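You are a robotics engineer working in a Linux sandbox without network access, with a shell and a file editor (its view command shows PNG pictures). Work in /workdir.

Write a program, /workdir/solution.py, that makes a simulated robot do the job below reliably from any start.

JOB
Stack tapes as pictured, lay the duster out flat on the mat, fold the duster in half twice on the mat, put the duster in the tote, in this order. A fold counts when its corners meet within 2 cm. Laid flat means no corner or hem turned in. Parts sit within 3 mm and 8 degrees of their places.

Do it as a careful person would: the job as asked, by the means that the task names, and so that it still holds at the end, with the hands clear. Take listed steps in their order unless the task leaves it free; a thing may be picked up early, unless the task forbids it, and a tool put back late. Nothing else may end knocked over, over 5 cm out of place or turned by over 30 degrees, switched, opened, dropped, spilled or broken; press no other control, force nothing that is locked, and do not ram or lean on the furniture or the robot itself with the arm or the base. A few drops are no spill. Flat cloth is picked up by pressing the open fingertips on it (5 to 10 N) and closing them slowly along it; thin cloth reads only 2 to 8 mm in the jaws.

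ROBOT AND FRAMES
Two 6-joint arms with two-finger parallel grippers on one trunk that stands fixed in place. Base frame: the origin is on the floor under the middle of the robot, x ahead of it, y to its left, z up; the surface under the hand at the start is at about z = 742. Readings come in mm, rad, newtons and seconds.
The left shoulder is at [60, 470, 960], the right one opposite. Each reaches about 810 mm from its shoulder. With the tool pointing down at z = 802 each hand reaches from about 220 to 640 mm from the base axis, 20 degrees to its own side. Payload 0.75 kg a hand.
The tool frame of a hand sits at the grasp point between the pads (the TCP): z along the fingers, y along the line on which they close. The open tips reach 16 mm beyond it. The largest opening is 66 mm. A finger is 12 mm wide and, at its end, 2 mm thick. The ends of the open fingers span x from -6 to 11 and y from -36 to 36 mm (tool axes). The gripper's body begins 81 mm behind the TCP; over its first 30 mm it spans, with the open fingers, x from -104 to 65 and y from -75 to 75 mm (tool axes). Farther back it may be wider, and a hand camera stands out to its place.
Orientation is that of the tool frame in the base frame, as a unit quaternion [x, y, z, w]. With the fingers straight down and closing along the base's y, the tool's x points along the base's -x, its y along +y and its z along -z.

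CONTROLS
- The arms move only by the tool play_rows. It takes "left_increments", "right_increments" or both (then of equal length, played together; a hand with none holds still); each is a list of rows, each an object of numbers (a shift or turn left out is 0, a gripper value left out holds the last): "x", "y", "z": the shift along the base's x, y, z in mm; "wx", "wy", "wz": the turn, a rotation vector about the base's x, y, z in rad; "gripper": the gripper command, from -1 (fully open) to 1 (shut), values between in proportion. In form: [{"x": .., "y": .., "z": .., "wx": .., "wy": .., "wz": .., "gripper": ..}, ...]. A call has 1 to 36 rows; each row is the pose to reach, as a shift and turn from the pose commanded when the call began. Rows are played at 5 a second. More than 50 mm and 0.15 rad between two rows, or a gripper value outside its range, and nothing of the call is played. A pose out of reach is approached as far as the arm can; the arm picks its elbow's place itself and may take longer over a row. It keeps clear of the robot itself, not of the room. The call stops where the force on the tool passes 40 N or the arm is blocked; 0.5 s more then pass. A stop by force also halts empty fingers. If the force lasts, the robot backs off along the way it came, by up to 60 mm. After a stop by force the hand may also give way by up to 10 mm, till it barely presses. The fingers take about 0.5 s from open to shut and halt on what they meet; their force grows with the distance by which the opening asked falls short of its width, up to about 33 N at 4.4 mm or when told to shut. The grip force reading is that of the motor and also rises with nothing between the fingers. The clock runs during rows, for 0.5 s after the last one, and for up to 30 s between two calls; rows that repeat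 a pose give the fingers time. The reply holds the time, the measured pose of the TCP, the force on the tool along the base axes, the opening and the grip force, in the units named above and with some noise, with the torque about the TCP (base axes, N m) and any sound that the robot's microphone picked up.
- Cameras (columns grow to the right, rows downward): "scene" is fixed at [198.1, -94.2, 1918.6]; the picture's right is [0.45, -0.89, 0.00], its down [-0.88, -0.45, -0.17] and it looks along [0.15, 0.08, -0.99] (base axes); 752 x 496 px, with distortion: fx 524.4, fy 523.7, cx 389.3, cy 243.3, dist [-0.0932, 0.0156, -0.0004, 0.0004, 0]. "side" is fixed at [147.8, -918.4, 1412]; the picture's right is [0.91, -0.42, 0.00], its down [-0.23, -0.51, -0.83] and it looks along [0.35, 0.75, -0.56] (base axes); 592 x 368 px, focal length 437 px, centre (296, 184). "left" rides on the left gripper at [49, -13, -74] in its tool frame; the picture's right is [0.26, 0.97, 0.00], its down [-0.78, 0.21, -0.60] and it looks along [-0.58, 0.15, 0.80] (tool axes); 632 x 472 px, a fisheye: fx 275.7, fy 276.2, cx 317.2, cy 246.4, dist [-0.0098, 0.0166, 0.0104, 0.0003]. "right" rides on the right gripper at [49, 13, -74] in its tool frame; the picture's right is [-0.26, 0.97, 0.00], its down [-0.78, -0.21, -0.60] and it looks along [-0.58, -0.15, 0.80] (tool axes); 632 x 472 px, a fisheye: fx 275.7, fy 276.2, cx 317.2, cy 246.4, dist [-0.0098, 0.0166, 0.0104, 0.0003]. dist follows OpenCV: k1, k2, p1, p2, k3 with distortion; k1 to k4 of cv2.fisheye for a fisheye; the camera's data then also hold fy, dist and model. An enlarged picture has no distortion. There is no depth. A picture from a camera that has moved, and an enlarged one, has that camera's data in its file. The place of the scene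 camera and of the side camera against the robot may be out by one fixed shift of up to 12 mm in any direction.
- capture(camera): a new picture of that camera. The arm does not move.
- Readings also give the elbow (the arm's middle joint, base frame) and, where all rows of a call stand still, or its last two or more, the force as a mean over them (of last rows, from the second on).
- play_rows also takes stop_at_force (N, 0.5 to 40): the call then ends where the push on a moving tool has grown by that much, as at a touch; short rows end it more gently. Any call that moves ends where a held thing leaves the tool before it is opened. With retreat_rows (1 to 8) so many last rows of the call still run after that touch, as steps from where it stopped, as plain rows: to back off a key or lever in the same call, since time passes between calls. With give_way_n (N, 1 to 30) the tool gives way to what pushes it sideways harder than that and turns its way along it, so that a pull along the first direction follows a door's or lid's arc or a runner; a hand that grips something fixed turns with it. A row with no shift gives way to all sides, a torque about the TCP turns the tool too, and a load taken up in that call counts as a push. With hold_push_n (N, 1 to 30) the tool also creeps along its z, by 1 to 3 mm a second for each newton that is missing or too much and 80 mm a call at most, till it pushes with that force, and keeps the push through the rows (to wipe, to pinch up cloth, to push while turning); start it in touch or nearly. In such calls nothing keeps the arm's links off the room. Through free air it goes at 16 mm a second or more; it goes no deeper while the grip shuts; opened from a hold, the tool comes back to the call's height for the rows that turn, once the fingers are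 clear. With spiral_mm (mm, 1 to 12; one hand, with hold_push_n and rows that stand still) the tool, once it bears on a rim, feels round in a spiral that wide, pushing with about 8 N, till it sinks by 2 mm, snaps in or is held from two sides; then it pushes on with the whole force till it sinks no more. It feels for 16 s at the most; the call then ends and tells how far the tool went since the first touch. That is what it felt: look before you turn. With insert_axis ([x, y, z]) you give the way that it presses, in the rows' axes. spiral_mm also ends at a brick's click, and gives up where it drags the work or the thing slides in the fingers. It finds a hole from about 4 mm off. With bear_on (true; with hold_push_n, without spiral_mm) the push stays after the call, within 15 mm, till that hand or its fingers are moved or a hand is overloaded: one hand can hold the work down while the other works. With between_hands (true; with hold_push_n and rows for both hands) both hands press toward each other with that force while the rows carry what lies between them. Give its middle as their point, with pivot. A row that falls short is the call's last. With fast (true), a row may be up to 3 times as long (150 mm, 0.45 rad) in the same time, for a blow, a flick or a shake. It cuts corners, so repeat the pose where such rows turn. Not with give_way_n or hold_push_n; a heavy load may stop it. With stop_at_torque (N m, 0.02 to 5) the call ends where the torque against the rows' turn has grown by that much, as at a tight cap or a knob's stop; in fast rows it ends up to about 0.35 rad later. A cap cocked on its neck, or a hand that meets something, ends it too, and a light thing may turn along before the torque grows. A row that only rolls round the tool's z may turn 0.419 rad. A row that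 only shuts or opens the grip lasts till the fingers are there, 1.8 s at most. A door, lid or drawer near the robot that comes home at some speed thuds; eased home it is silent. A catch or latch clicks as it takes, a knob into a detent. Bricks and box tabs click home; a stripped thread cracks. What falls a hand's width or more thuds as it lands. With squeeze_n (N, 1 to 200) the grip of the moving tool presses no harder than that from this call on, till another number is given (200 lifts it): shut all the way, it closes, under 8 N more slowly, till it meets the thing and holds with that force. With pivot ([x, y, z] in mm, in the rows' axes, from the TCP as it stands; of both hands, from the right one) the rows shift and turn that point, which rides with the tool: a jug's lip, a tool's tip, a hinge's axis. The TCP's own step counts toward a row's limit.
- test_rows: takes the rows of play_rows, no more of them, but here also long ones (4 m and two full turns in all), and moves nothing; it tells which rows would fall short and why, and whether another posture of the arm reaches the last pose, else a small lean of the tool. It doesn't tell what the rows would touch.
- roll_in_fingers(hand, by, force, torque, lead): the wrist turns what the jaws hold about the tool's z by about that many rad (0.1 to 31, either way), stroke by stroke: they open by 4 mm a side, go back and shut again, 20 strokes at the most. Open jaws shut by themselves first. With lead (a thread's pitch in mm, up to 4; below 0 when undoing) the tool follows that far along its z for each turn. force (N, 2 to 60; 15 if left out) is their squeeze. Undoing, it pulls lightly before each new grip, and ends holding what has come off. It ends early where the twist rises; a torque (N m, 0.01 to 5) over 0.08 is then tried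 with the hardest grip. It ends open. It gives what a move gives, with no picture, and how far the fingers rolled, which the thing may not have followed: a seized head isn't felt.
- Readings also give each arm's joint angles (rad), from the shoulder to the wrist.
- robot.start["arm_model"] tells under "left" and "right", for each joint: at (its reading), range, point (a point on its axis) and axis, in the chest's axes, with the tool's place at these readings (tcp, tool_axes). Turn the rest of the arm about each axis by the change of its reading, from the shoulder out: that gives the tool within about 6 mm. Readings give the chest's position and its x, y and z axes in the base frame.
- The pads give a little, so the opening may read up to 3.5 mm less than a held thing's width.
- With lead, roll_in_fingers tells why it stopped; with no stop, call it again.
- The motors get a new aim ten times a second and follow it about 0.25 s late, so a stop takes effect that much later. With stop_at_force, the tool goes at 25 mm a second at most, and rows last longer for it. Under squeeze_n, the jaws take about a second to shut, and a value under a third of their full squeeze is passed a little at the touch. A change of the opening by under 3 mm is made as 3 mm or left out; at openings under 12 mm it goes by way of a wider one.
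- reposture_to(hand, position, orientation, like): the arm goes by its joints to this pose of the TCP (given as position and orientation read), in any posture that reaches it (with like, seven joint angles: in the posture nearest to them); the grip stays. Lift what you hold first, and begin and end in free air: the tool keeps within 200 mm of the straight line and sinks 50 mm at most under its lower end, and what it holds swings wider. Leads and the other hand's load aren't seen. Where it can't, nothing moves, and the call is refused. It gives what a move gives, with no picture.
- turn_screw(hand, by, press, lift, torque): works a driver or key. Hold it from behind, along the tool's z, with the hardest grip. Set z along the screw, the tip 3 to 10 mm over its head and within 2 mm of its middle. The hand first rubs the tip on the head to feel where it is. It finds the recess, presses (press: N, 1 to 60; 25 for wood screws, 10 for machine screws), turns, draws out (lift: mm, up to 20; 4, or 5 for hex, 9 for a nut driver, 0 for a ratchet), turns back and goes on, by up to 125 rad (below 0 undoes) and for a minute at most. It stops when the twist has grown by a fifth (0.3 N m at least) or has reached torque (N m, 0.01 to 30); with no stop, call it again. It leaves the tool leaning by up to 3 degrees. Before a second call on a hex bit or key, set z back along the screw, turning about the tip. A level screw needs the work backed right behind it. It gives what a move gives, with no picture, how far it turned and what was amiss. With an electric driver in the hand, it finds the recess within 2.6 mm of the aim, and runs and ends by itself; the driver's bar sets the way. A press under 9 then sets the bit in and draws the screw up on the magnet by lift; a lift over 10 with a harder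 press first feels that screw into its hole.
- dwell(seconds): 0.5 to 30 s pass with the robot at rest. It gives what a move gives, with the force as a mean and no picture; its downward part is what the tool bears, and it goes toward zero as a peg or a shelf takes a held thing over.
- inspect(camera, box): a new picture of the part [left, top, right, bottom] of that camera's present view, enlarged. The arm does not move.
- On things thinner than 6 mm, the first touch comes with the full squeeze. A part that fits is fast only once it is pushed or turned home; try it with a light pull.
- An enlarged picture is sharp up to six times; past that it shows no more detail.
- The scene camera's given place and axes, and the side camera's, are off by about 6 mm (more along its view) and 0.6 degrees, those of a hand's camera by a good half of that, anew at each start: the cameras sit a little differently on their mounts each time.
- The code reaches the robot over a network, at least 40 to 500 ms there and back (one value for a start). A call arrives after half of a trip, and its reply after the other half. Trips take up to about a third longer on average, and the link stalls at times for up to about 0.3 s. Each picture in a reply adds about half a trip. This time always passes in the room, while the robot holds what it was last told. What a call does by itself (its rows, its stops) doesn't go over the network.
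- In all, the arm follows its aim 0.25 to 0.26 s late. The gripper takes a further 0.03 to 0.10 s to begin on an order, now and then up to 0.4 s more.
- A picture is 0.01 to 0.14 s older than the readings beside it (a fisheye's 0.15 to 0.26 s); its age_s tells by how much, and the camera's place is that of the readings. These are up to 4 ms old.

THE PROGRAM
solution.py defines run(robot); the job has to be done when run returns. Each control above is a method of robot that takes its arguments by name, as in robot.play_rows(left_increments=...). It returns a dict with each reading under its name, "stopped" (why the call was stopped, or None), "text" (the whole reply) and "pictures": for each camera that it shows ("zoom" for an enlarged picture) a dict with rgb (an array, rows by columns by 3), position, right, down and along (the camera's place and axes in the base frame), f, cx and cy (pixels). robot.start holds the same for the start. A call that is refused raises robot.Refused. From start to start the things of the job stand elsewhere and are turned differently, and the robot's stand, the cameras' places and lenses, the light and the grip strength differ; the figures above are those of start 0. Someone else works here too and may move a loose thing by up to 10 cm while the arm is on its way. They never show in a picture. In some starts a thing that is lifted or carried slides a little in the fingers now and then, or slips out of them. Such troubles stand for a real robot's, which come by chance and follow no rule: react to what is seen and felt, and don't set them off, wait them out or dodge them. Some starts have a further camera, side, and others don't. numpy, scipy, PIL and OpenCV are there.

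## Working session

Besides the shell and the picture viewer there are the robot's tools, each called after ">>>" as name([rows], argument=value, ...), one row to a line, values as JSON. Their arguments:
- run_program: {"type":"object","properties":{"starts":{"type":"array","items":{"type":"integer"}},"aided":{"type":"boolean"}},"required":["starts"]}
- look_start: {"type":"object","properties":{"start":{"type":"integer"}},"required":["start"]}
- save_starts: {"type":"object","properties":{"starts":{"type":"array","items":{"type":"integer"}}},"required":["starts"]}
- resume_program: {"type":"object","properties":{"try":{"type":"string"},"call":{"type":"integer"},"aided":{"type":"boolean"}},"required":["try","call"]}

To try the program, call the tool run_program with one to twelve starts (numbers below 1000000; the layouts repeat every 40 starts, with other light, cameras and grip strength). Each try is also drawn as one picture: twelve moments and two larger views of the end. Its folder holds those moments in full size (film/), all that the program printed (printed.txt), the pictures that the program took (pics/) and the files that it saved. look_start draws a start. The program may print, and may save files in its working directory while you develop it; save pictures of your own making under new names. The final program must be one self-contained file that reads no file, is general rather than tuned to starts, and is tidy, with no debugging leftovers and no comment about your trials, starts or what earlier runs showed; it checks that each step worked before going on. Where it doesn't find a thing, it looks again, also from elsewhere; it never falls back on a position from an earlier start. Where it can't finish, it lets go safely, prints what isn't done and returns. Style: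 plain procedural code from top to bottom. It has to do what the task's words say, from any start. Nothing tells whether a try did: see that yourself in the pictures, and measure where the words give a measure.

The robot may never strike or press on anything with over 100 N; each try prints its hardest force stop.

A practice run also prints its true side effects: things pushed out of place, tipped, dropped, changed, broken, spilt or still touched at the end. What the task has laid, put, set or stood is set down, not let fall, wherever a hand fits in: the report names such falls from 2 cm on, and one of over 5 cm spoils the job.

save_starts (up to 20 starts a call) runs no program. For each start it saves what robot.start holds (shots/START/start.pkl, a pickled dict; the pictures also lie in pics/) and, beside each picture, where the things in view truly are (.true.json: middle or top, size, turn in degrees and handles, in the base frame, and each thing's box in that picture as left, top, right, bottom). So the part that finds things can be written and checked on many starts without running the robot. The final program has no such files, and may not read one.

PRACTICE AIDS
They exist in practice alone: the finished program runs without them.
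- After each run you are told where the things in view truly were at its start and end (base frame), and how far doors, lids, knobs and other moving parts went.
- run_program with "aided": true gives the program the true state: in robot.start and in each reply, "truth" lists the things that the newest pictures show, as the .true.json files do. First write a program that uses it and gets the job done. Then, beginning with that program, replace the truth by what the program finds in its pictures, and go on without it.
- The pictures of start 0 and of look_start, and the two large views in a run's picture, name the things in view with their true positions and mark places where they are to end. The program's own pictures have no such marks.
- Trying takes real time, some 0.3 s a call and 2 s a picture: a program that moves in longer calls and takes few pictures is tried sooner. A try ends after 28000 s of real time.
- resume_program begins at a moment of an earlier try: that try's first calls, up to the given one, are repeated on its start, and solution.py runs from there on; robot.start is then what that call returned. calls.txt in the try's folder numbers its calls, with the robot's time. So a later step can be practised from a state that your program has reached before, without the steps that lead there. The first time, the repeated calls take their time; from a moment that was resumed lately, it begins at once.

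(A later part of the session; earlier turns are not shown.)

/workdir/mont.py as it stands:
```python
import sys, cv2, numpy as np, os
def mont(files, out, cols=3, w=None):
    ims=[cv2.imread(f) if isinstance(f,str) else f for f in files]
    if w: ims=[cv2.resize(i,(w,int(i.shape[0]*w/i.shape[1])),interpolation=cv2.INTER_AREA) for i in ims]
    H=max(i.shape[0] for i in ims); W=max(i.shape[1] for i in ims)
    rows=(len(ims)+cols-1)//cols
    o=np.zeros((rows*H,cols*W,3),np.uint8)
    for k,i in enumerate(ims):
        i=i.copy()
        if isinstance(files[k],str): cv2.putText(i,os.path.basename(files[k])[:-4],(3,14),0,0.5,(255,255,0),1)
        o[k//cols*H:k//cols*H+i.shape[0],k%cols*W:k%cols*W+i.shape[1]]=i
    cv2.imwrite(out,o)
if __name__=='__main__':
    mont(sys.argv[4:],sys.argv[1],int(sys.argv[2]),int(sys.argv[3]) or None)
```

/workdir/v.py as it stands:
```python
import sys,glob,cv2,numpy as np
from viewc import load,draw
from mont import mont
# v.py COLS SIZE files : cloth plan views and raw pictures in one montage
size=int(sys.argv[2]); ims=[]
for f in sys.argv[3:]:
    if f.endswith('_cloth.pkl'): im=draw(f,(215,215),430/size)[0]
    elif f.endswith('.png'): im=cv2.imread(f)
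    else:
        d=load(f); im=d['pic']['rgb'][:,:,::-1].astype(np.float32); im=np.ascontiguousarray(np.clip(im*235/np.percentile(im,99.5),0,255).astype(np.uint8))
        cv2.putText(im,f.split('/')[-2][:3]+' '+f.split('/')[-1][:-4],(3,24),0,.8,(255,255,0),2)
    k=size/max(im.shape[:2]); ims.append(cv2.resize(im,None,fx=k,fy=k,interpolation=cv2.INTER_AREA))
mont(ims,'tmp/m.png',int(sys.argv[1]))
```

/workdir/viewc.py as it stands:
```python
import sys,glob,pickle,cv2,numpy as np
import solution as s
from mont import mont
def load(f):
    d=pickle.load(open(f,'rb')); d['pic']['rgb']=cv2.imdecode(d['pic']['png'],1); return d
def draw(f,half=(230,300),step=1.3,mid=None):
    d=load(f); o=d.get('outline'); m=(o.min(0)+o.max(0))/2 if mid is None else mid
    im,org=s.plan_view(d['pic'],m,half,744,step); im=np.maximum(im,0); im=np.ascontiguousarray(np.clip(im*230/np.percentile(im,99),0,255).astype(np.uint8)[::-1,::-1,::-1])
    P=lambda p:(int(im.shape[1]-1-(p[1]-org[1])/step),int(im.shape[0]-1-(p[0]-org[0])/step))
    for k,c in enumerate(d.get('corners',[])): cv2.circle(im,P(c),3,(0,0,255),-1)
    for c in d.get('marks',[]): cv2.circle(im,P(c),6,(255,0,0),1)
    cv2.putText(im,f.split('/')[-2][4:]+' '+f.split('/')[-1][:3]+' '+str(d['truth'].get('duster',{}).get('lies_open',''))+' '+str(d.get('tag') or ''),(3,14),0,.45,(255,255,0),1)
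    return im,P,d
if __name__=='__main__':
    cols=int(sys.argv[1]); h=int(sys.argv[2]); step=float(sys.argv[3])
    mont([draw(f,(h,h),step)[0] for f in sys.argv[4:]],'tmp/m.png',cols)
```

```bash
cd /workdir; sed -n '/^def fold_again/,/^def is_folded/p' runs/082_start3/solution.py; for d in runs/08[1-3]_*; do echo $d; grep -E "VARI|REP|GIVE|corner (l|r)|lifted" $d/notes.txt | sed -e 's/^\[\([0-9]*\)[^]]*\]/\1/; s/array(//g; s/tip \[.* w /w /' | cut -c1-150; done; python3 v.py 5 380 $(ls runs/082_start3/*cloth.pkl runs/082_start3/*_p_*.pkl | sort | tail -10)
```

```text
def fold_again(outline):
    """Sweep up the oblong's near end, hang it up and lay it down doubled over; the corners of the lower half, or None."""
    span, first, second, ends = DEV.get('sweep', 52), open_hand(), OTHER[open_hand()], near_end(outline)
    inset = DEV.get('inset2', 16); lean = 0.52 + (inset - 28) * 0.0055
    if not take_hem(ends, {first: inset, second: DEV.get('inset3', 10)}, {first: lean - 0.04, second: lean + 0.04}, span - GRIP_MARGIN, span,
                    lambda inward: sweep_up(inward, span)):
        return give_up()
    keep_state('held'); held_report('held'); snap(first, 'held', (170, 90, 490, 330))  # DEV
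    start = (ends["left"] + ends["right"]) / 2
    yaw = bearing(fit_box(outline).mean(0) - start)
    carry_hem([(hem_at(start, yaw), 85, 50)], rest=1)
    if layer_left_behind(first, heading(yaw)):
        carry_hem([(hem_at(start, yaw), 20, 15)], rest=1)
        return give_up()
    DEV['L'] = [DEV['L'][i] for i in (1, 0, 3, 2)]; DEV['axes'] = np.array([(-1, 0), (0, SIDE[first])])  # DEV
    goal = on_mat(nearest() + 55, np.clip(-state["mat"][0][1], -90, 90))
    corners = trail_lower_half(goal, state["mat"][1])
    f2_report('lower'); snap(first, 'lower', (0, 0, 632, 472))  # DEV
    if not corners or not lay_on(corners, -1, np.mean(list(state["hem"]["reach"].values())) + DEV.get('tab', 0), float(first == "left")):
        return give_up()
    keep_state('low'); held_report('low'); snap(first, 'low', (170, 90, 490, 330))  # DEV
    way = heading(held_hem()[1])
    stroke({hand: -way for hand in HANDS}, 64, DEV.get('roll1', 0.15))
    f2_report('opened'); snap(first, 'a')  # DEV
    if DEV.get('second', 1):
        move({hand: [shifted(hand, 38 * way, height) for height in (60, 25, 14)] for hand in HANDS}, 12, 1, {hand: 0 for hand in HANDS})
        stroke({hand: -way for hand in HANDS}, 64, DEV.get('roll2', 0.04))
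        snap(first, 'b')  # DEV
    release()
    return corners


def is_folded(outline, length):
runs/081_start40
176 lifted left w 3.5 gf 4.6
191 lifted right w 2.5 gf 6.1
225 lifted left w 2.0 gf 32.9
225 lifted right w 2.5 gf 33.2
254 lifted left w 2.0 gf 6.2
254 lifted right w 2.2 gf 33.3
289 corner left ([1. , 0.6]), [-133.8,  159.8]), 5.2)
290 corner right ([ 1. , -0.5]), [-124.9, -156.3]), 2.2)
299 corner left ([ 1.3, -1.2]), [-132.5,  158.6]), 4.4)
300 corner right ([0.8, 0.1]), [-124.2, -156.2]), 1.6)
303 lifted left w 2.0 gf 33.4
303 lifted right w 2.8 gf 5.7
308 corner left ([-16.3,  -1.7]), [-147.1,   33.3]), 3.5)
309 corner right ([-18.,   5.]), [ 111.1, -145.9]), 4.3)
329 REP seen {'left': [ -4., -13.]), 'right': [-5., -0.])}
330 REP F1 2-1 [-1. -1.] z [3. 5.] 3-4 [ -7. -14.] z [3. 2.] pairs 2 15
330 VARI 10 60
332 corner left ([ 0.4, -4.6]), [-57.5, 162.7]), 4.8)
333 corner right ([-0.5,  1.3]), [-151.8,   38.3]), 8.4)
341 corner left ([4.5, 2.4]), [-52.5, 161.9]), 15.3)
342 corner right ([0.5, 0.9]), [-150.9,   38.7]), 8.1)
350 lifted left w 3.2 gf 4.4
350 lifted right w 1.5 gf 32.6
351 REP held from tip [[279, -13, -30], [276, -16, -29], [-30, -15, -2], [-1, 5, 3]] span 137 [3.2, 1.5]
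356 REP drawn from tip [[198, -30, -161], [185, -35, -160], [-25, -15, 10], [-1, 4, 3]] span 134 [3.2, 1.5]
359 corner left ([15.6, 30.2]), [ 75. , 109.4]), 4.0)
360 corner right ([12.2, 31. ]), [-18.2, -16.9]), 4.6)
364 REP low from tip [[46, 12, -10], [33, 7, -9], [-7, -26, -11], [0, 4, 3]] span 134 [3.2, 1.5]
384 REP seen None
385 REP F2 ( -7  -5  5) (-45 -41  2) (-21 -29 31) z1 4 all 61 at [-21. -17.]
404 lifted right w 3.5 gf 33.2
408 REP hung (  1  -4 61) ( 18 -39 89) ( 31 -27 78) z1 46 all 61 at [ 134. -397.]
412 REP landed (-13   1  9) (-33 -43  4) (-12 -34 10) z1 7 all 54 at [ 106. -411.]
419 REP END (-13   1  9) (-34 -42  4) (-11 -34  9) z1 7 all 54 at [ 107. -411.]
436 lifted right w 4.0 gf 32.7
440 REP hung ( -4   3  3) ( 27 -73 97) ( 39 -84 98) z1 2 all 136 at [ 121. -415.]
444 REP landed ( -3   2  6) (-68 -71 19) (-66 -67 25) z1 5 all 99 at [ 121. -415.]
451 REP END ( -3   2  6) (-69 -71 20) (-66 -66 26) z1 5 all 100 at [ 121. -415.]
469 lifted right w 3.5 gf 33.4
473 REP hung ( 20  -1  6) ( 43 -76 114) ( 51 -70 127) z1 3 all 151 at [ 119. -418.]
477 REP landed ( 14  -0  4) (-67 -80 14) (-69 -74 11) z1 4 all 114 at [ 106. -423.]
484 REP END ( 14  -0  3) (-68 -79 15) (-68 -73 14) z1 4 all 114 at [ 106. -423.]
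495 lifted right w 1.8 gf 33.1
497 GIVE UP {'right': 1.5}
runs/081_start41
182 lifted left w 1.9 gf 3.4
199 lifted right w 2.1 gf 32.9
216 corner left ([2.5, 2.8]), [-89.9, 290.2]), 1.9)
217 corner right ([2.2, 0.2]), [-146. ,  -23.4]), 4.2)
225 corner left ([ 2.8, -0.4]), [-87.2, 289.3]), 7.7)
226 corner right ([1. , 1.3]), [-144.7,  -22.3]), 3.3)
229 lifted left w 2.4 gf 32.6
229 lifted right w 2.7 gf 4.3
270 corner left ([-6., -3.]), [-140.4,  167.7]), 4.6)
271 corner right ([-8.,  2.]), [-139.2, -147. ]), 2.1)
279 corner left ([ 1., -0.]), [-139.4,  167.7]), 7.3)
280 corner right ([ 1., -0.]), [-138.2, -147.1]), 2.3)
285 lifted left w 2.5 gf 5.8
285 lifted right w 2.5 gf 7.4
290 corner left ([-15.6, -13.2]), [-153.8,   -1.3]), 7.2)
291 corner right ([-15.3,  -3.5]), [ 104.4, -174.8]), 2.7)
311 REP seen {'left': [ -4., -17.]), 'right': [  4., -14.])}
312 REP F1 2-1 [ 4. -5.] z [0. 3.] 3-4 [ -3. -10.] z [9. 3.] pairs 7 12
312 VARI 10 44
314 corner left ([-0.1, -9.8]), [-76.4, 125.1]), 3.4)
315 corner right ([-1.8,  4.6]), [-153.8,    6. ]), 8.2)
323 corner left ([3.1, 7.4]), [-69.7, 129.7]), 9.6)
331 lifted left w 3.4 gf 6.7
331 lifted right w 1.6 gf 32.5
332 REP held from tip [[275, 13, -33], [274, 10, -31], [-2, -1, 4], [-2, 5, 10]] span 121 [3.4, 1.6]
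337 REP drawn from tip [[202, -24, -164], [201, -27, -162], [0, -2, 4], [0, 4, 11]] span 121 [3.4, 1.6]
340 corner left ([21.9, 39.9]), [47.1, 92. ]), 5.7)
341 corner right ([17.5, 26.5]), [-44.6, -33.8]), 9.1)
345 REP low from tip [[48, 12, -17], [47, 9, -13], [1, -1, 4], [1, 5, 10]] span 121 [3.4, 1.6]
365 REP seen [-6.  2.]
366 REP F2 (  2  -4  3) ( -1 -28  8) ( -7   1  2) z1 0 all 30 at [-45. -30.]
385 lifted right w 3.6 gf 8.5
389 REP hung ( 17   2 41) ( 44  -8 49) ( 26  12 70) z1 40 all 46 at [ 110. -367.]
393 REP landed ( 20  -4  2) ( 27 -26 22) ( 10  12  2) z1 2 all 46 at [  99. -376.]
400 REP END ( 20  -4  2) ( 28 -26 21) (  9  13  2) z1 2 all 47 at [  99. -376.]
418 lifted right w 3.9 gf 32.8
422 REP hung (  4  -1 72) ( 25 -16 67) ( 10  13 102) z1 91 all 48 at [ 124. -412.]
426 REP landed ( 24  13  7) ( 37  -7 20) (  1  23  2) z1 2 all 50 at [  64. -408.]
433 REP END ( 23  14  6) ( 38  -6 18) (  4  25  2) z1 2 all 49 at [  64. -408.]
451 lifted right w 3.4 gf 33.2
455 REP hung ( 26  44 62) ( 49  41 61) ( 28  62 87) z1 60 all 73 at [  87. -340.]
459 REP landed ( 23  50  2) ( 45  43 17) (  3  71  2) z1 10 all 72 at [  57. -341.]
466 REP END ( 23  50  2) ( 45  43 17) (  3  71  2) z1 10 all 72 at [  57. -341.]
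479 lifted right w 6.5 gf 11.2
481 GIVE UP {'right': 6.1}
501 lifted left w 3.6 gf 8.6
523 lifted left w 1.6 gf 32.9
539 lifted right w 1.9 gf 6.5
572 lifted left w 2.5 gf 32.9
572 lifted right w 2.4 gf 3.4
598 lifted left w 1.6 gf 32.7
598 lifted right w 1.6 gf 32.5
625 lifted left w 1.9 gf 33.2
625 lifted right w 2.4 gf 9.8
652 lifted left w 2.1 gf 32.7
652 lifted right w 1.9 gf 32.8
677 lifted left w 1.6 gf 33.1
692 lifted right w 2.4 gf 7.4
721 lifted left w 1.9 gf 4.2
721 lifted right w 2.7 gf 3.8
736 GIVE UP {'left': 36.0, 'right': 35.5}
754 lifted left w 2.2 gf 4.7
754 lifted right w 2.4 gf 33.7
782 lifted left w 2.1 gf 4.7
797 lifted right w 1.9 gf 33.5
824 lifted left w 1.6 gf 33.0
824 lifted right w 2.7 gf 4.5
850 lifted left w 1.8 gf 33.0
850 lifted right w 2.2 gf 33.2
981 lifted left w 2.2 gf 3.3
981 lifted right w 1.9 gf 4.0
1017 corner left ([-2., -1.]), [-157.6,  170.9]), 13.6)
1018 corner right ([1., 2.]), [-151.4, -142.5]), 3.2)
1027 corner left ([-0. , -4.2]), [-157.5,  166.7]), 15.3)
1028 corner right ([2. , 0.9]), [-149.5, -141.6]), 3.9)
1033 lifted left w 2.7 gf 4.0
1033 lifted right w 1.9 gf 32.9
1038 corner left ([-11.2,  -0.1]), [-159.7,    7.8]), 9.7)
1039 corner right ([-16.6,   5.2]), [  93.8, -169.3]), 5.7)
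1059 REP seen {'left': [ -1., -14.]), 'right': [ 3., -3.])}
1060 REP F1 2-1 [-1. -5.] z [0. 6.] 3-4 [-3. -6.] z [12.  2.] pairs 8 12
1060 VARI 16 60
1062 corner left ([ 0.6, -3. ]), [-70.9, 139. ]), 4.2)
1063 corner right ([ 0.4, -6.4]), [-157.7,   18.7]), 9.1)
1072 corner left ([5.2, 2.3]), [-65.4, 137.9]), 15.5)
1073 corner right ([0.2, 5. ]), [-154.6,   22.6]), 8.0)
1081 lifted left w 3.9 gf 4.2
1081 lifted right w 2.5 gf 33.6
1082 REP held from tip [[276, 11, -32], [270, 7, -26], [-4, -2, 16], [-5, 23, -4]] span 121 [3.9, 2.5]
1087 REP drawn from tip [[197, 1, -168], [192, -3, -161], [-1, -3, 17], [-1, 24, -4]] span 117 [3.9, 2.5]
1090 corner left ([20.8, 16.6]), [35.2, 82.4]), 7.7)
1091 corner right ([12.5,  6.8]), [-66.5, -35.7]), 7.5)
1095 REP low from tip [[45, 13, -14], [40, 9, -7], [-1, -3, 18], [-10, 20, -2]] span 119 [3.9, 2.5]
1115 REP seen [23. -2.]
1116 REP F2 (  1  -3  2) ( 14  -7  4) ( 23   2  9) z1 0 all 25 at [-69. -32.]
runs/081_start42
182 lifted left w 3.0 gf 4.3
203 lifted right w 2.2 gf 27.8
230 lifted left w 2.6 gf 4.4
230 lifted right w 3.0 gf 3.2
246 corner left ([ 2.4, -1. ]), [-151.2,  164.1]), 1.9)
247 corner right ([-5. , -0.9]), [-159.7, -151.4]), 13.5)
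256 corner left ([-11.1,  -0.2]), [-162.2,  164.2]), 3.5)
261 lifted left w 1.9 gf 7.1
261 lifted right w 0.0 gf 21.7
264 corner right ([ 2.6, 10.2]), [-156.8, -141.3]), 18.4)
273 corner right ([ 4. , -0.1]), [-152.8, -141.4]), 12.3)
276 lifted right w 0.0 gf 22.2
279 corner right ([4., 1.]), [-148.8, -140.4]), 21.9)
288 corner right ([ 1.4, -0.2]), [-147.4, -140.7]), 15.6)
293 lifted right w 0.4 gf 0.1
294 GIVE UP {'left': 1.9, 'right': 0.4}
313 lifted left w 2.6 gf 6.7
313 lifted right w 1.9 gf 28.0
424 lifted left w 2.6 gf 5.8
424 lifted right w 2.6 gf 4.3
531 lifted left w 2.2 gf 4.0
531 lifted right w 2.2 gf 28.1
652 lifted left w 2.2 gf 28.0
652 lifted right w 2.2 gf 27.5
677 lifted left w 2.2 gf 4.9
694 lifted right w 0.0 gf 0.1
694 GIVE UP {'right': 0.0}
721 lifted left w 2.6 gf 3.6
739 lifted right w 2.2 gf 28.2
runs/081_start43
180 lifted left w 7.8 gf 23.5
196 lifted right w 1.7 gf 32.6
226 lifted left w 2.6 gf 5.6
226 lifted right w 2.6 gf 6.6
302 lifted left w 1.7 gf 33.2
302 lifted right w 2.0 gf 5.4
354 corner left ([ 5., -1.]), [-152.6,  141.5]), 6.5)
355 corner right ([3.2, 2. ]), [-154.2, -173.8]), 10.7)
363 corner left ([ 1. , -0.9]), [-151.6,  140.6]), 5.5)
364 corner right ([1., 0.]), [-153.2, -173.8]), 5.9)
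367 lifted left w 0.0 gf 26.5
367 lifted right w 2.6 gf 4.4
370 corner left ([-7. , -3.9]), [-158.6,  136.7]), 4.1)
378 corner left ([ 0.9, -1.2]), [-157.7,  135.5]), 6.6)
387 lifted left w 2.6 gf 5.7
392 corner left ([6. , 8.5]), [119.5, 176.8]), 6.7)
393 corner right ([-5.6, 17.8]), [-145.1,    9.3]), 4.0)
413 REP seen {'left': [7., 3.]), 'right': None}
414 REP F1 2-1 [ 8. -4.] z [4. 9.] 3-4 [  4. -10.] z [0. 7.] pairs 10 13
414 VARI 16 44
416 corner left ([ 0.8, -7. ]), [-144.9,   10.3]), 3.6)
417 corner right ([-0.6, -8.8]), [ -65.1, -109.6]), 2.8)
426 corner left ([0.8, 1.1]), [-144.9,   11.6]), 4.1)
427 corner right ([3.4, 0.1]), [ -62.4, -107.7]), 12.1)
435 lifted left w 3.8 gf 8.5
435 lifted right w 3.8 gf 9.4
436 REP held from tip [[266, 20, -35], [268, 19, -30], [-2, 5, 4], [-2, 13, 2]] span 117 [3.8, 3.8]
441 REP drawn from tip [[201, -6, -151], [203, -9, -147], [0, 5, 5], [0, 14, 1]] span 111 [3.5, 3.8]
444 corner left ([  6.1, -20.3]), [-30.7,  63.7]), 9.6)
445 corner right ([ 12.4, -26.7]), [ 51.4, -63.9]), 6.1)
449 REP low from tip [[42, 28, -11], [45, 25, -7], [-1, 5, 5], [-1, 14, 1]] span 112 [3.5, 3.8]
469 REP seen None
470 REP F2 ( -1  -1  7) (  5 -16  0) (  9  -8 14) z1 1 all 18 at [-40.  63.]
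490 lifted right w 3.2 gf 33.0
494 REP hung ( 17   1 59) ( 42  21 13) ( 21  34 55) z1 63 all 69 at [  85. -288.]
498 REP landed ( 14 -14  3) ( 43  15  7) ( 15  45  5) z1 6 all 59 at [  83. -284.]
505 REP END ( 13 -14  3) ( 41  15  8) ( 13  45  6) z1 5 all 59 at [  84. -284.]
523 lifted right w 4.1 gf 32.6
527 REP hung ( 12 -17 63) ( 40  -0 21) ( 24  32 54) z1 71 all 64 at [ 121. -281.]
531 REP landed ( 16 -23  3) ( 66  -8 12) ( 37  28  8) z1 4 all 67 at [  75. -281.]
538 REP END ( 16 -22  2) ( 65  -8 14) ( 37  29  9) z1 4 all 66 at [  75. -282.]
557 lifted right w 3.2 gf 33.1
561 REP hung (  9 -19 73) ( 36  -6 30) ( 22  28 61) z1 81 all 63 at [ 124. -281.]
565 REP landed (  8 -19  6) ( 55 -15 14) ( 27  25  9) z1 5 all 58 at [  85. -287.]
572 REP END (  7 -19  5) ( 53 -15 15) ( 27  25  9) z1 4 all 56 at [  86. -287.]
583 lifted right w 2.0 gf 33.0
585 GIVE UP {'right': 2.0}
604 lifted left w 1.2 gf 33.0
625 lifted left w 2.6 gf 4.2
641 lifted right w 2.6 gf 5.6
671 lifted left w 2.3 gf 33.0
671 lifted right w 1.7 gf 33.4
756 lifted left w 2.0 gf 32.8
756 lifted right w 1.7 gf 32.6
838 lifted left w 2.6 gf 3.6
838 lifted right w 1.7 gf 33.2
863 lifted left w 2.0 gf 4.0
863 lifted right w 2.3 gf 13.3
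912 corner left ([-0.2, -3.2]), [-140. ,  144.4]), 5.1)
913 corner right ([0.7, 3.3]), [-170.8, -166.2]), 8.6)
922 corner left ([0.3, 0.8]), [-139.6,  145.1]), 6.1)
923 corner right ([ 0.4, -0.2]), [-170.5, -166.4]), 3.3)
928 lifted left w 1.7 gf 33.2
928 lifted right w 2.6 gf 4.7
933 corner left ([-7. ,  1.7]), [105.3, 182.7]), 7.3)
934 corner right ([-20.2,  22.3]), [-148.3,   24.7]), 4.8)
954 REP seen {'left': [  8., -10.]), 'right': [-11.,  -7.])}
955 REP F1 2-1 [  8. -18.] z [0. 8.] 3-4 [  5. -13.] z [0. 4.] pairs 21 15
955 VARI 16 60
957 corner left ([ 7.8, -1.2]), [-150.3,   16.7]), 5.8)
958 corner right ([-2.2,  2.5]), [ -71.5, -115.8]), 4.1)
967 corner left ([0.9, 2.9]), [-151.1,   19.6]), 6.8)
968 corner right ([2.1, 0.7]), [ -70.1, -114.1]), 4.7)
976 lifted left w 2.3 gf 33.2
976 lifted right w 2.9 gf 15.9
977 REP held from tip [[248, 56, -34], [253, 42, -27], [-8, 3, 32], [-5, 20, 7]] span 127 [2.3, 2.9]
982 REP drawn from tip [[195, 9, -155], [196, -1, -149], [-2, 3, 33], [-1, 22, 7]] span 125 [2.3, 2.9]
985 corner left ([10.3, -8.1]), [-47.3,  77. ]), 11.5)
986 corner right ([18. , -6.9]), [ 45.8, -47.5]), 7.2)
990 REP low from tip [[41, 25, -14], [43, 16, -7], [-2, 3, 33], [-2, 22, 7]] span 124 [2.3, 2.9]
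1010 REP seen [-32.   5.]
1011 REP F2 (  3  -6  2) ( 10 -15 13) (-12  -2 13) z1 0 all 26 at [-57.  71.]
1029 lifted right w 7.2 gf 14.6
1033 REP hung ( 10   4 47) ( 18 -10 45) ( 32   4 63) z1 42 all 38 at [ 143. -263.]
1037 REP landed ( -3  13  2) ( -2   5 15) (-18  20  9) z1 3 all 28 at [ 110. -273.]
1044 REP END ( -3  13  2) (  0   5 15) (-17  21  9) z1 3 all 28 at [ 110. -273.]
1063 lifted right w 4.1 gf 33.5
1067 REP hung (  0  17 59) ( 19   8 59) ( 22  30 79) z1 50 all 47 at [ 135. -274.]
1071 REP landed (  1  12  2) (  0  10 17) (-16  29  5) z1 6 all 33 at [  99. -276.]
1078 REP END (  0  11  2) (  0   9 17) (-16  28  6) z1 6 all 32 at [ 100. -275.]
1095 lifted right w 4.1 gf 32.6
1099 REP hung ( -3  13 61) ( 16   5 61) ( 21  26 83) z1 53 all 45 at [ 135. -266.]
< truncated lines 298-529 >
... 33.0
444 REP held from tip [[273, -5, -36], [275, -17, -29], [-8, -14, -7], [2, 18, -2]] span 129 [3.2, 1.6]
449 REP drawn from tip [[211, -25, -147], [213, -37, -139], [-11, -14, -3], [1, 17, -2]] span 128 [3.2, 1.6]
452 corner left ([24. , 34.7]), [75.5, 57.9]), 6.4)
453 corner right ([12.9, 36.3]), [-19.9, -64.9]), 13.3)
457 REP low from tip [[37, 21, -14], [40, 9, -4], [-6, -15, 1], [1, 18, -2]] span 127 [3.2, 1.6]
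477 REP seen None
478 REP F2 ( 13 -13  3) ( 21 -33 12) ( 20 -11  6) z1 0 all 41 at [-28. -60.]
497 lifted right w 3.6 gf 9.6
501 REP hung ( 24   0 56) ( 55 -12 64) ( 62  19 66) z1 65 all 65 at [ 104. -376.]
505 REP landed ( 28   2  5) ( 37 -12 11) ( 45  18  2) z1 2 all 48 at [  79. -375.]
512 REP END ( 29   2  4) ( 37 -12 10) ( 45  18  2) z1 2 all 48 at [  79. -375.]
530 lifted right w 3.0 gf 33.1
534 REP hung ( 47  44 70) ( 68  39 80) ( 45  59 79) z1 72 all 79 at [  94. -353.]
538 REP landed ( 35  35  7) ( 30  25 12) ( 29  57  2) z1 2 all 64 at [  57. -362.]
545 REP END ( 34  35  6) ( 30  25 11) ( 28  57  2) z1 2 all 64 at [  58. -362.]
564 lifted right w 7.4 gf 19.3
568 REP hung ( 47  40 69) ( 66  29 85) ( 66  66 96) z1 79 all 95 at [ 104. -356.]
572 REP landed ( 45  50  9) ( 36  46 17) ( 30  75  2) z1 2 all 81 at [  52. -345.]
579 REP END ( 45  51  8) ( 37  47 15) ( 29  76  2) z1 2 all 81 at [  52. -345.]
593 lifted right w 3.8 gf 33.5
595 GIVE UP {'right': 3.6}
runs/081_start48
183 lifted left w 2.2 gf 33.5
200 lifted right w 1.8 gf 32.8
229 lifted left w 1.8 gf 32.3
229 lifted right w 0.0 gf 24.4
229 GIVE UP {'left': 1.8, 'right': 0.0}
251 lifted left w 1.8 gf 33.4
251 lifted right w 1.8 gf 32.9
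320 corner left ([-0.3, -3.1]), [-139.8,  177.9]), 12.4)
321 corner right ([-0.9, -0.3]), [-132.1, -137.7]), 1.8)
330 corner left ([ 0.9, -1. ]), [-138.9,  176.9]), 14.7)
331 corner right ([-0.1,  0.1]), [-132.2, -137.6]), 1.6)
334 lifted left w 2.0 gf 33.4
334 lifted right w 2.2 gf 33.1
339 corner left ([-11.9,  -5.3]), [-139.8,   24.5]), 5.0)
340 corner right ([-17.2,   6.1]), [ 111.7, -155.3]), 4.3)
360 REP seen {'left': None, 'right': [-1., -4.])}
361 REP F1 2-1 [ 2. -3.] z [3. 3.] 3-4 [ -6. -17.] z [ 0. 10.] pairs 3 20
361 VARI 16 60
363 corner left ([2.9, 1.9]), [-48.9, 157. ]), 3.8)
364 corner right ([4.6, 1.5]), [-141.7,   28.7]), 8.8)
372 corner left ([ 3.8, -1.3]), [-46.6, 153.7]), 11.7)
373 corner right ([ 1.2, -0.4]), [-140.9,   27.7]), 8.9)
381 lifted left w 3.7 gf 8.3
381 lifted right w 2.6 gf 33.2
382 REP held from tip [[269, 9, -35], [264, 10, -34], [-8, -12, 0], [-1, 14, -3]] span 135 [3.7, 2.6]
387 REP drawn from tip [[196, -15, -161], [186, -14, -161], [-7, -13, 2], [-1, 13, -3]] span 133 [4.0, 2.6]
390 corner left ([19.2, 25.3]), [ 63.1, 104.3]), 5.0)
391 corner right ([13.5, 29.9]), [-31.3, -16.1]), 3.9)
395 REP low from tip [[48, 19, -11], [39, 21, -11], [-6, -13, 2], [-1, 13, -4]] span 133 [3.7, 2.6]
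415 REP seen [15.  1.]
416 REP F2 ( -9   3  2) ( 10 -24  0) (  6   0 20) z1 2 all 33 at [-33. -15.]
435 lifted right w 2.9 gf 32.6
439 REP hung ( -0  -1 61) ( 13 -16 47) ( 27  14 64) z1 55 all 37 at [ 127. -391.]
443 REP landed ( -2   0  5) ( 19 -17  2) (  0  12 22) z1 3 all 40 at [  95. -404.]
450 REP END ( -2   0  5) ( 18 -18  2) (  2  12 21) z1 3 all 39 at [  95. -404.]
467 lifted right w 6.6 gf 13.7
471 REP hung (  1   1 49) (  3  -4 35) ( 21  24 54) z1 45 all 38 at [ 148. -387.]
475 REP landed ( -0  -6  3) ( 21 -17  2) (  4  14 18) z1 3 all 39 at [  96. -399.]
482 REP END (  1  -6  3) ( 21 -18  2) (  6  14 18) z1 2 all 39 at [  96. -399.]
500 lifted right w 4.4 gf 9.2
504 REP hung (  0   5 60) (  1  -1 46) ( 20  30 63) z1 51 all 40 at [ 142. -379.]
508 REP landed ( -8   0  4) ( 12 -13  2) ( -3  19 16) z1 2 all 38 at [  95. -392.]
515 REP END ( -8   0  4) ( 12 -13  2) ( -1  19 16) z1 2 all 37 at [  95. -392.]
526 lifted right w 2.0 gf 33.0
527 GIVE UP {'right': 1.8}
548 lifted left w 3.3 gf 6.6
571 lifted left w 0.9 gf 33.0
571 GIVE UP {'left': 0.9}
590 lifted left w 2.2 gf 10.7
607 lifted right w 7.7 gf 22.8
639 lifted left w 3.3 gf 4.8
639 lifted right w 1.8 gf 32.5
665 lifted left w 1.8 gf 33.1
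665 lifted right w 1.5 gf 32.6
688 lifted left w 1.8 gf 33.0
688 lifted right w 2.2 gf 3.4
713 lifted left w 2.6 gf 5.3
713 lifted right w 2.2 gf 4.1
745 lifted left w 2.2 gf 4.1
761 lifted right w 1.8 gf 32.8
787 lifted left w 1.5 gf 33.2
787 lifted right w 1.8 gf 32.7
856 corner left ([ 1.2, -3. ]), [-145.1,  171.3]), 12.3)
857 corner right ([-0.2, -2.3]), [-127. , -140.8]), 2.8)
866 corner left ([0.8, 0. ]), [-144.3,  171.4]), 10.8)
867 corner right ([ 0.6, -0. ]), [-126.4, -140.8]), 2.1)
874 lifted left w 2.0 gf 32.6
874 lifted right w 2.6 gf 4.9
879 corner left ([-20. ,   0.6]), [-148.5,   20.7]), 4.4)
880 corner right ([-20.2,  10.8]), [ 105.4, -154.6]), 12.4)
900 REP seen {'left': None, 'right': [-6., -0.])}
901 REP F1 2-1 [ 3. -2.] z [6. 8.] 3-4 [ 3. -7.] z [ 3. 16.] pairs 4 15
901 VARI 16 60
903 corner left ([2.5, 2.3]), [-58.8, 155.1]), 3.5)
904 corner right ([8.3, 2.2]), [-147.5,   25.1]), 6.7)
913 corner left ([1.7, 0. ]), [-57.4, 154.2]), 4.9)
914 corner right ([ 1.2, -1.3]), [-147.2,   23.3]), 7.9)
922 lifted left w 3.1 gf 5.7
922 lifted right w 3.3 gf 4.7
923 REP held from tip [[252, 33, -29], [255, 31, -27], [-3, 1, 28], [-10, 19, -2]] span 138 [3.1, 3.3]
928 REP drawn from tip [[187, -3, -156], [190, -4, -154], [1, 1, 28], [-4, 20, -2]] span 129 [3.1, 3.3]
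931 corner left ([12.6, 16.5]), [51.5, 95.5]), 3.9)
932 corner right ([15.5, 17.6]), [-37.2, -34.8]), 12.1)
936 REP low from tip [[36, 20, -8], [39, 18, -6], [2, 1, 28], [-3, 21, -2]] span 129 [3.1, 3.3]
956 REP seen [-17.   6.]
957 REP F2 (  4  -0 10) ( 16 -11  0) ( -9   5 19) z1 7 all 36 at [-47. -26.]
976 lifted right w 6.2 gf 17.6
980 REP hung ( 17  -5 33) ( 39  -3 34) ( 49  15 71) z1 43 all 58 at [ 113. -384.]
984 REP landed ( 18   3  4) ( 37   4  4) (  7  23 35) z1 2 all 47 at [  91. -381.]
991 REP END ( 18   3  4) ( 37   4  2) (  8  25 34) z1 2 all 48 at [  92. -381.]
1009 lifted right w 3.1 gf 33.7
1013 REP hung ( 22   2 44) ( 36   7 40) ( 45  28 70) z1 47 all 58 at [ 111. -379.]
1017 REP landed ( 15  -0 11) ( 29  -0  7) (  7  20 13) z1 2 all 30 at [  85. -377.]
1024 REP END ( 15  -0 10) ( 29  -0  6) (  5  24 17) z1 2 all 36 at [  85. -377.]
1042 lifted right w 3.5 gf 12.3
1046 REP hung ( 23  12 47) ( 35  20 46) ( 49  34 82) z1 51 all 67 at [ 103. -370.]
1050 REP landed ( 22  12  6) ( 38  21  8) (  8  35 12) z1 2 all 44 at [  63. -373.]
1057 REP END ( 28  13  2) ( 39  21  2) (  8  41  8) z1 2 all 44 at [  62. -373.]
runs/081_start49
183 lifted left w 2.6 gf 3.8
198 lifted right w 1.7 gf 32.7
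225 lifted left w 2.2 gf 32.8
225 lifted right w 1.9 gf 33.3
245 corner left ([-2., -1.]), [-158.1,  171.7]), 4.7)
246 corner right ([ 2.4, -2. ]), [-153.7, -137.4]), 3.0)
254 corner left ([ 2.4, -2.2]), [-155.7,  169.6]), 12.7)
255 corner right ([ 1.9, -0.9]), [-151.8, -138.3]), 1.4)
258 lifted left w 2.5 gf 4.3
258 lifted right w 2.8 gf 4.0
263 corner left ([ 2.2, 10.8]), [-160.8,   10.3]), 5.1)
264 corner right ([-18.6,   9.4]), [  88.2, -184.3]), 4.7)
284 REP seen {'left': [-0., -3.]), 'right': None}
285 REP F1 2-1 [-0. -2.] z [2. 3.] 3-4 [10.  4.] z [0. 1.] pairs 2 11
285 VARI 16 44
287 corner left ([ 2.7, -4.6]), [-73.1, 126.3]), 3.7)
288 corner right ([2.3, 0.5]), [-160.8,   10.6]), 4.1)
296 corner left ([2.9, 3.6]), [-68.6, 127.4]), 12.0)
297 corner right ([0.3, 0.3]), [-160.4,   10.7]), 3.2)
305 lifted left w 3.5 gf 8.0
305 lifted right w 0.2 gf 0.1
308 corner right ([32.9, 10.3]), [-128.1,   -1.5]), 18.5)
308 GIVE UP {'left': 3.5, 'right': 51.8}
328 lifted left w 3.2 gf 33.1
345 lifted right w 2.6 gf 10.5
376 lifted left w 1.9 gf 33.0
376 lifted right w 2.3 gf 9.6
406 lifted left w 2.6 gf 4.9
406 lifted right w 2.0 gf 32.5
431 lifted left w 2.0 gf 32.8
446 lifted right w 2.6 gf 10.7
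477 lifted left w 2.6 gf 3.7
477 lifted right w 1.7 gf 32.9
502 lifted left w 2.6 gf 7.0
502 lifted right w 1.4 gf 12.6
618 lifted left w 2.8 gf 3.1
618 lifted right w 2.6 gf 4.8
642 lifted left w 2.2 gf 4.2
660 lifted right w 2.0 gf 32.8
688 lifted left w 2.0 gf 6.7
688 lifted right w 2.5 gf 9.0
705 corner left ([-11.1,   1. ]), [-154.9,  174.8]), 4.3)
706 corner right ([ 2.9, -5.6]), [-167.6, -136.1]), 7.3)
715 corner left ([ 1.1, -1.9]), [-153.9,  172.9]), 10.5)
716 corner right ([7. , 7.6]), [-160.3, -128.8]), 10.9)
719 lifted left w 2.8 gf 5.4
719 lifted right w 3.4 gf 9.7
740 GIVE UP {'left': 35.9, 'right': 36.0}
747 GIVE UP {'left': 35.9, 'right': 35.8}
754 GIVE UP {'left': 35.9, 'right': 35.8}
772 lifted left w 2.2 gf 33.1
772 lifted right w 1.4 gf 33.1
798 lifted left w 1.8 gf 32.5
814 lifted right w 2.2 gf 4.7
843 lifted left w 1.8 gf 33.0
863 lifted right w 9.2 gf 22.8
891 lifted left w 1.9 gf 33.2
906 lifted right w 7.4 gf 19.2
934 lifted left w 2.8 gf 3.7
934 lifted right w 2.2 gf 33.2
959 lifted left w 2.6 gf 3.7
959 lifted right w 2.2 gf 33.0
983 lifted left w 2.4 gf 32.8
999 lifted right w 1.4 gf 33.2
runs/081_start52
177 lifted left w 2.8 gf 3.0
194 lifted right w 2.5 gf 4.6
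229 lifted left w 1.8 gf 33.3
229 lifted right w 2.2 gf 32.6
264 lifted left w 3.0 gf 32.7
264 lifted right w 1.8 gf 32.8
289 lifted left w 8.2 gf 25.1
289 lifted right w 2.0 gf 33.1
385 lifted left w 2.0 gf 33.0
385 lifted right w 2.5 gf 7.2
463 corner left ([-6.4,  1.1]), [-162.9,  181.9]), 5.3)
464 corner right ([4.7, 2. ]), [-166.4, -134.9]), 2.8)
472 corner left ([-4.3, -2. ]), [-167.2,  179.9]), 9.6)
473 corner right ([ 1., -0.]), [-165.4, -135. ]), 1.5)
476 lifted left w 0.2 gf 0.0
476 lifted right w 2.5 gf 7.0
479 corner left ([-8.1, -3.8]), [-175.2,  176.1]), 4.0)
488 corner left ([-0.5, -1.8]), [-175.7,  174.2]), 12.1)
491 lifted left w 1.8 gf 32.8
522 lifted left w 1.8 gf 32.8
522 lifted right w 1.8 gf 32.9
561 corner left ([-1.4, -0.1]), [-176.2,  166.2]), 5.2)
562 corner right ([-4.1,  2.7]), [-154.3, -148.1]), 5.0)
571 corner left ([-0.2, -1.3]), [-176.3,  164.9]), 11.0)
572 corner right ([ 1.7, -0.6]), [-152.6, -148.6]), 3.2)
575 lifted left w 2.0 gf 32.8
575 lifted right w 2.0 gf 32.9
580 corner left ([-1.4,  7.4]), [-162.7,    8.3]), 4.6)
581 corner right ([-8.8, 13.4]), [  91.9, -176.3]), 1.9)
601 REP seen {'left': [-5., -4.]), 'right': [-0., -4.])}
602 REP F1 2-1 [-1. -4.] z [4. 4.] 3-4 [-1. -4.] z [ 0. 13.] pairs 4 14
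602 VARI 16 60
604 corner left ([-1.7, -4.1]), [-74.2, 132.3]), 6.6)
605 corner right ([-0.8,  2.5]), [-164.4,   14.1]), 4.9)
613 corner left ([2.8, 1.1]), [-71.4, 131.5]), 12.2)
614 corner right ([ 2.1, -1.7]), [-163.8,   11.5]), 6.3)
622 lifted left w 4.0 gf 33.7
622 lifted right w 4.0 gf 4.7
623 REP held from tip [[264, 24, -30], [256, 25, -29], [-5, 13, 7], [-4, 17, -1]] span 126 [4.0, 4.0]
628 REP drawn from tip [[176, -5, -163], [169, -4, -163], [-2, 13, 6], [-1, 17, -2]] span 120 [4.0, 4.0]
631 corner left ([-1.1, 16.5]), [21.3, 85.8]), 6.2)
632 corner right ([-11.2,  20.7]), [-73.6, -27.2]), 2.4)
636 REP low from tip [[51, 23, -14], [45, 24, -14], [-1, 14, 7], [-1, 16, -1]] span 121 [4.0, 4.0]
656 REP seen [ 9. -1.]
657 REP F2 ( -4   3  3) ( 19  -8  8) (  9  -5  9) z1 2 all 26 at [-74. -28.]
677 lifted right w 7.5 gf 18.5
681 REP hung (  7 -13 56) ( 37 -17 40) ( 42 -14 60) z1 52 all 45 at [ 121. -409.]
685 REP landed (  3  -4  4) ( 25  -8 10) (  4  -4 17) z1 3 all 27 at [  96. -411.]
692 REP END (  3  -4  3) ( 25  -8 10) (  6  -4 17) z1 3 all 27 at [  96. -411.]
710 lifted right w 6.0 gf 16.9
714 REP hung ( -1  -3 61) ( 20 -19 46) ( 27  -1 69) z1 56 all 30 at [ 139. -381.]
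718 REP landed ( -7  -1  5) ( 16 -14 10) ( -7   1 15) z1 6 all 28 at [  93. -391.]
725 REP END ( -7  -1  5) ( 16 -14 11) ( -5   1 15) z1 5 all 27 at [  93. -391.]
743 lifted right w 7.0 gf 14.0
747 REP hung ( -1   2 73) ( 14 -16 56) ( 26   1 81) z1 62 all 33 at [ 137. -382.]
751 REP landed (-10   2  5) ( 12 -12 13) (-10   3 12) z1 5 all 27 at [  81. -393.]
758 REP END (-11   2  5) ( 12 -12 13) (-11   4 13) z1 5 all 28 at [  82. -393.]
runs/081_start57
200 lifted left w 1.9 gf 32.7
215 lifted right w 2.6 gf 5.9
250 lifted left w 2.2 gf 5.0
250 lifted right w 1.9 gf 33.2
277 lifted left w 2.9 gf 13.1
277 lifted right w 1.9 gf 32.9
390 lifted left w 2.6 gf 3.7
405 lifted right w 2.6 gf 7.5
434 lifted left w 1.6 gf 32.9
457 lifted right w 2.6 gf 5.2
484 lifted left w 1.9 gf 33.4
507 lifted left w 2.6 gf 13.6
522 lifted right w 1.9 gf 32.3
554 lifted left w 1.9 gf 5.6
554 lifted right w 1.9 gf 10.5
581 lifted left w 2.6 gf 7.9
581 lifted right w 6.4 gf 19.2
605 lifted left w 1.6 gf 33.4
637 lifted left w 2.6 gf 6.3
653 lifted right w 2.6 gf 5.1
680 lifted left w 2.9 gf 33.0
704 lifted right w 1.9 gf 33.2
732 lifted left w 2.6 gf 7.9
752 lifted right w 7.4 gf 30.2
782 lifted left w 1.9 gf 33.2
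810 lifted left w 1.9 gf 33.5
828 lifted right w 3.8 gf 11.0
856 lifted left w 3.2 gf 10.2
889 lifted left w 3.2 gf 9.5
914 lifted left w 2.6 gf 32.8
945 lifted left w 1.9 gf 3.7
965 lifted right w 1.9 gf 11.6
997 lifted left w 1.9 gf 3.9
997 lifted right w 1.9 gf 33.2
runs/082_start3
322 REP F1 2-1 [ 7. -4.] z [0. 2.] 3-4 [ 2. -8.] z [7. 6.] pairs 8 8
324 corner left ([ 0.6, -0.9]), [-152.2,    6.6]), 5.6)
325 corner right ([1.4, 7.2]), [ -66.7, -118.1]), 4.4)
333 corner left ([0.5, 0.2]), [-151.9,    7.1]), 6.0)
334 corner right ([ 1.3, -2.7]), [ -64.1, -119.6]), 12.6)
342 lifted left w 2.5 gf 32.8
342 lifted right w 3.4 gf 13.4
343 REP held from tip [[265, 17, -31], [263, 18, -26], [-4, 12, 19], [-3, 11, 8]] span 119 [2.5, 3.4]
350 corner left ([-25., -12.]), [-124. ,   32.6]), 17.9)
351 corner right ([-42. , -24.7]), [-141. , -134.4]), 5.7)
352 REP lower ( 24 -37  0) (-123   3 76) (-125   2 86) z1 1 all 176 at [-121.   32.]
357 REP low from tip [[-43, 20, -16], [-63, -19, -17], [-1, 11, 7], [1, 10, 18]] span 119 [2.5, 3.4]
366 REP opened ( 26 -40  0) ( -2 -19 16) (  7 -21 21) z1 1 all 48 at [-121.   32.]
383 REP F2 ( 31 -43  0) ( 13 -18  2) ( 22 -18  9) z1 0 all 53 at [-121.   33.]
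runs/083_start3
319 VARI {'sweep': 28, 'tab': 4}
322 REP F1 2-1 [ 7. -4.] z [0. 2.] 3-4 [ 2. -8.] z [7. 6.] pairs 8 8
324 corner left ([ 0.6, -0.9]), [-152.3,    6.7]), 5.8)
325 corner right ([1.5, 7.3]), [ -66.7, -118. ]), 5.5)
336 corner left ([1.1, 0.7]), [-151.8,    7.9]), 6.3)
337 corner right ([-4.4, -7.2]), [ -66.2, -126.3]), 18.7)
345 lifted left w 2.5 gf 32.6
345 lifted right w 2.1 gf 32.9
346 REP held from tip [[297, -3, -31], [300, -7, -24], [-1, 6, 8], [-1, 11, 5]] span 128 [2.5, 2.1]
351 REP drawn from tip [[228, -8, -156], [229, -11, -149], [0, 6, 8], [-1, 11, 5]] span 126 [2.5, 2.1]
354 corner left ([ 39.3, -18.3]), [-11.9,  75.6]), 9.0)
355 corner right ([ 37.8, -24.6]), [ 75.1, -56. ]), 4.0)
359 REP low from tip [[18, 19, -16], [22, 13, -14], [1, 6, 8], [0, 11, 5]] span 120 [2.5, 2.1]
360 REP low (  3  -6  2) (-18 -13 24) (-19  -8 21) z1 0 all 33 at [-18.  72.]
365 REP let go (  2  -5  2) (  7 -12  4) (  4 -11  6) z1 0 all 15 at [-18.  72.]
381 REP F2 (  3  -4  2) (  8 -11  4) (  7  -8  6) z1 0 all 14 at [-18.  72.]
```

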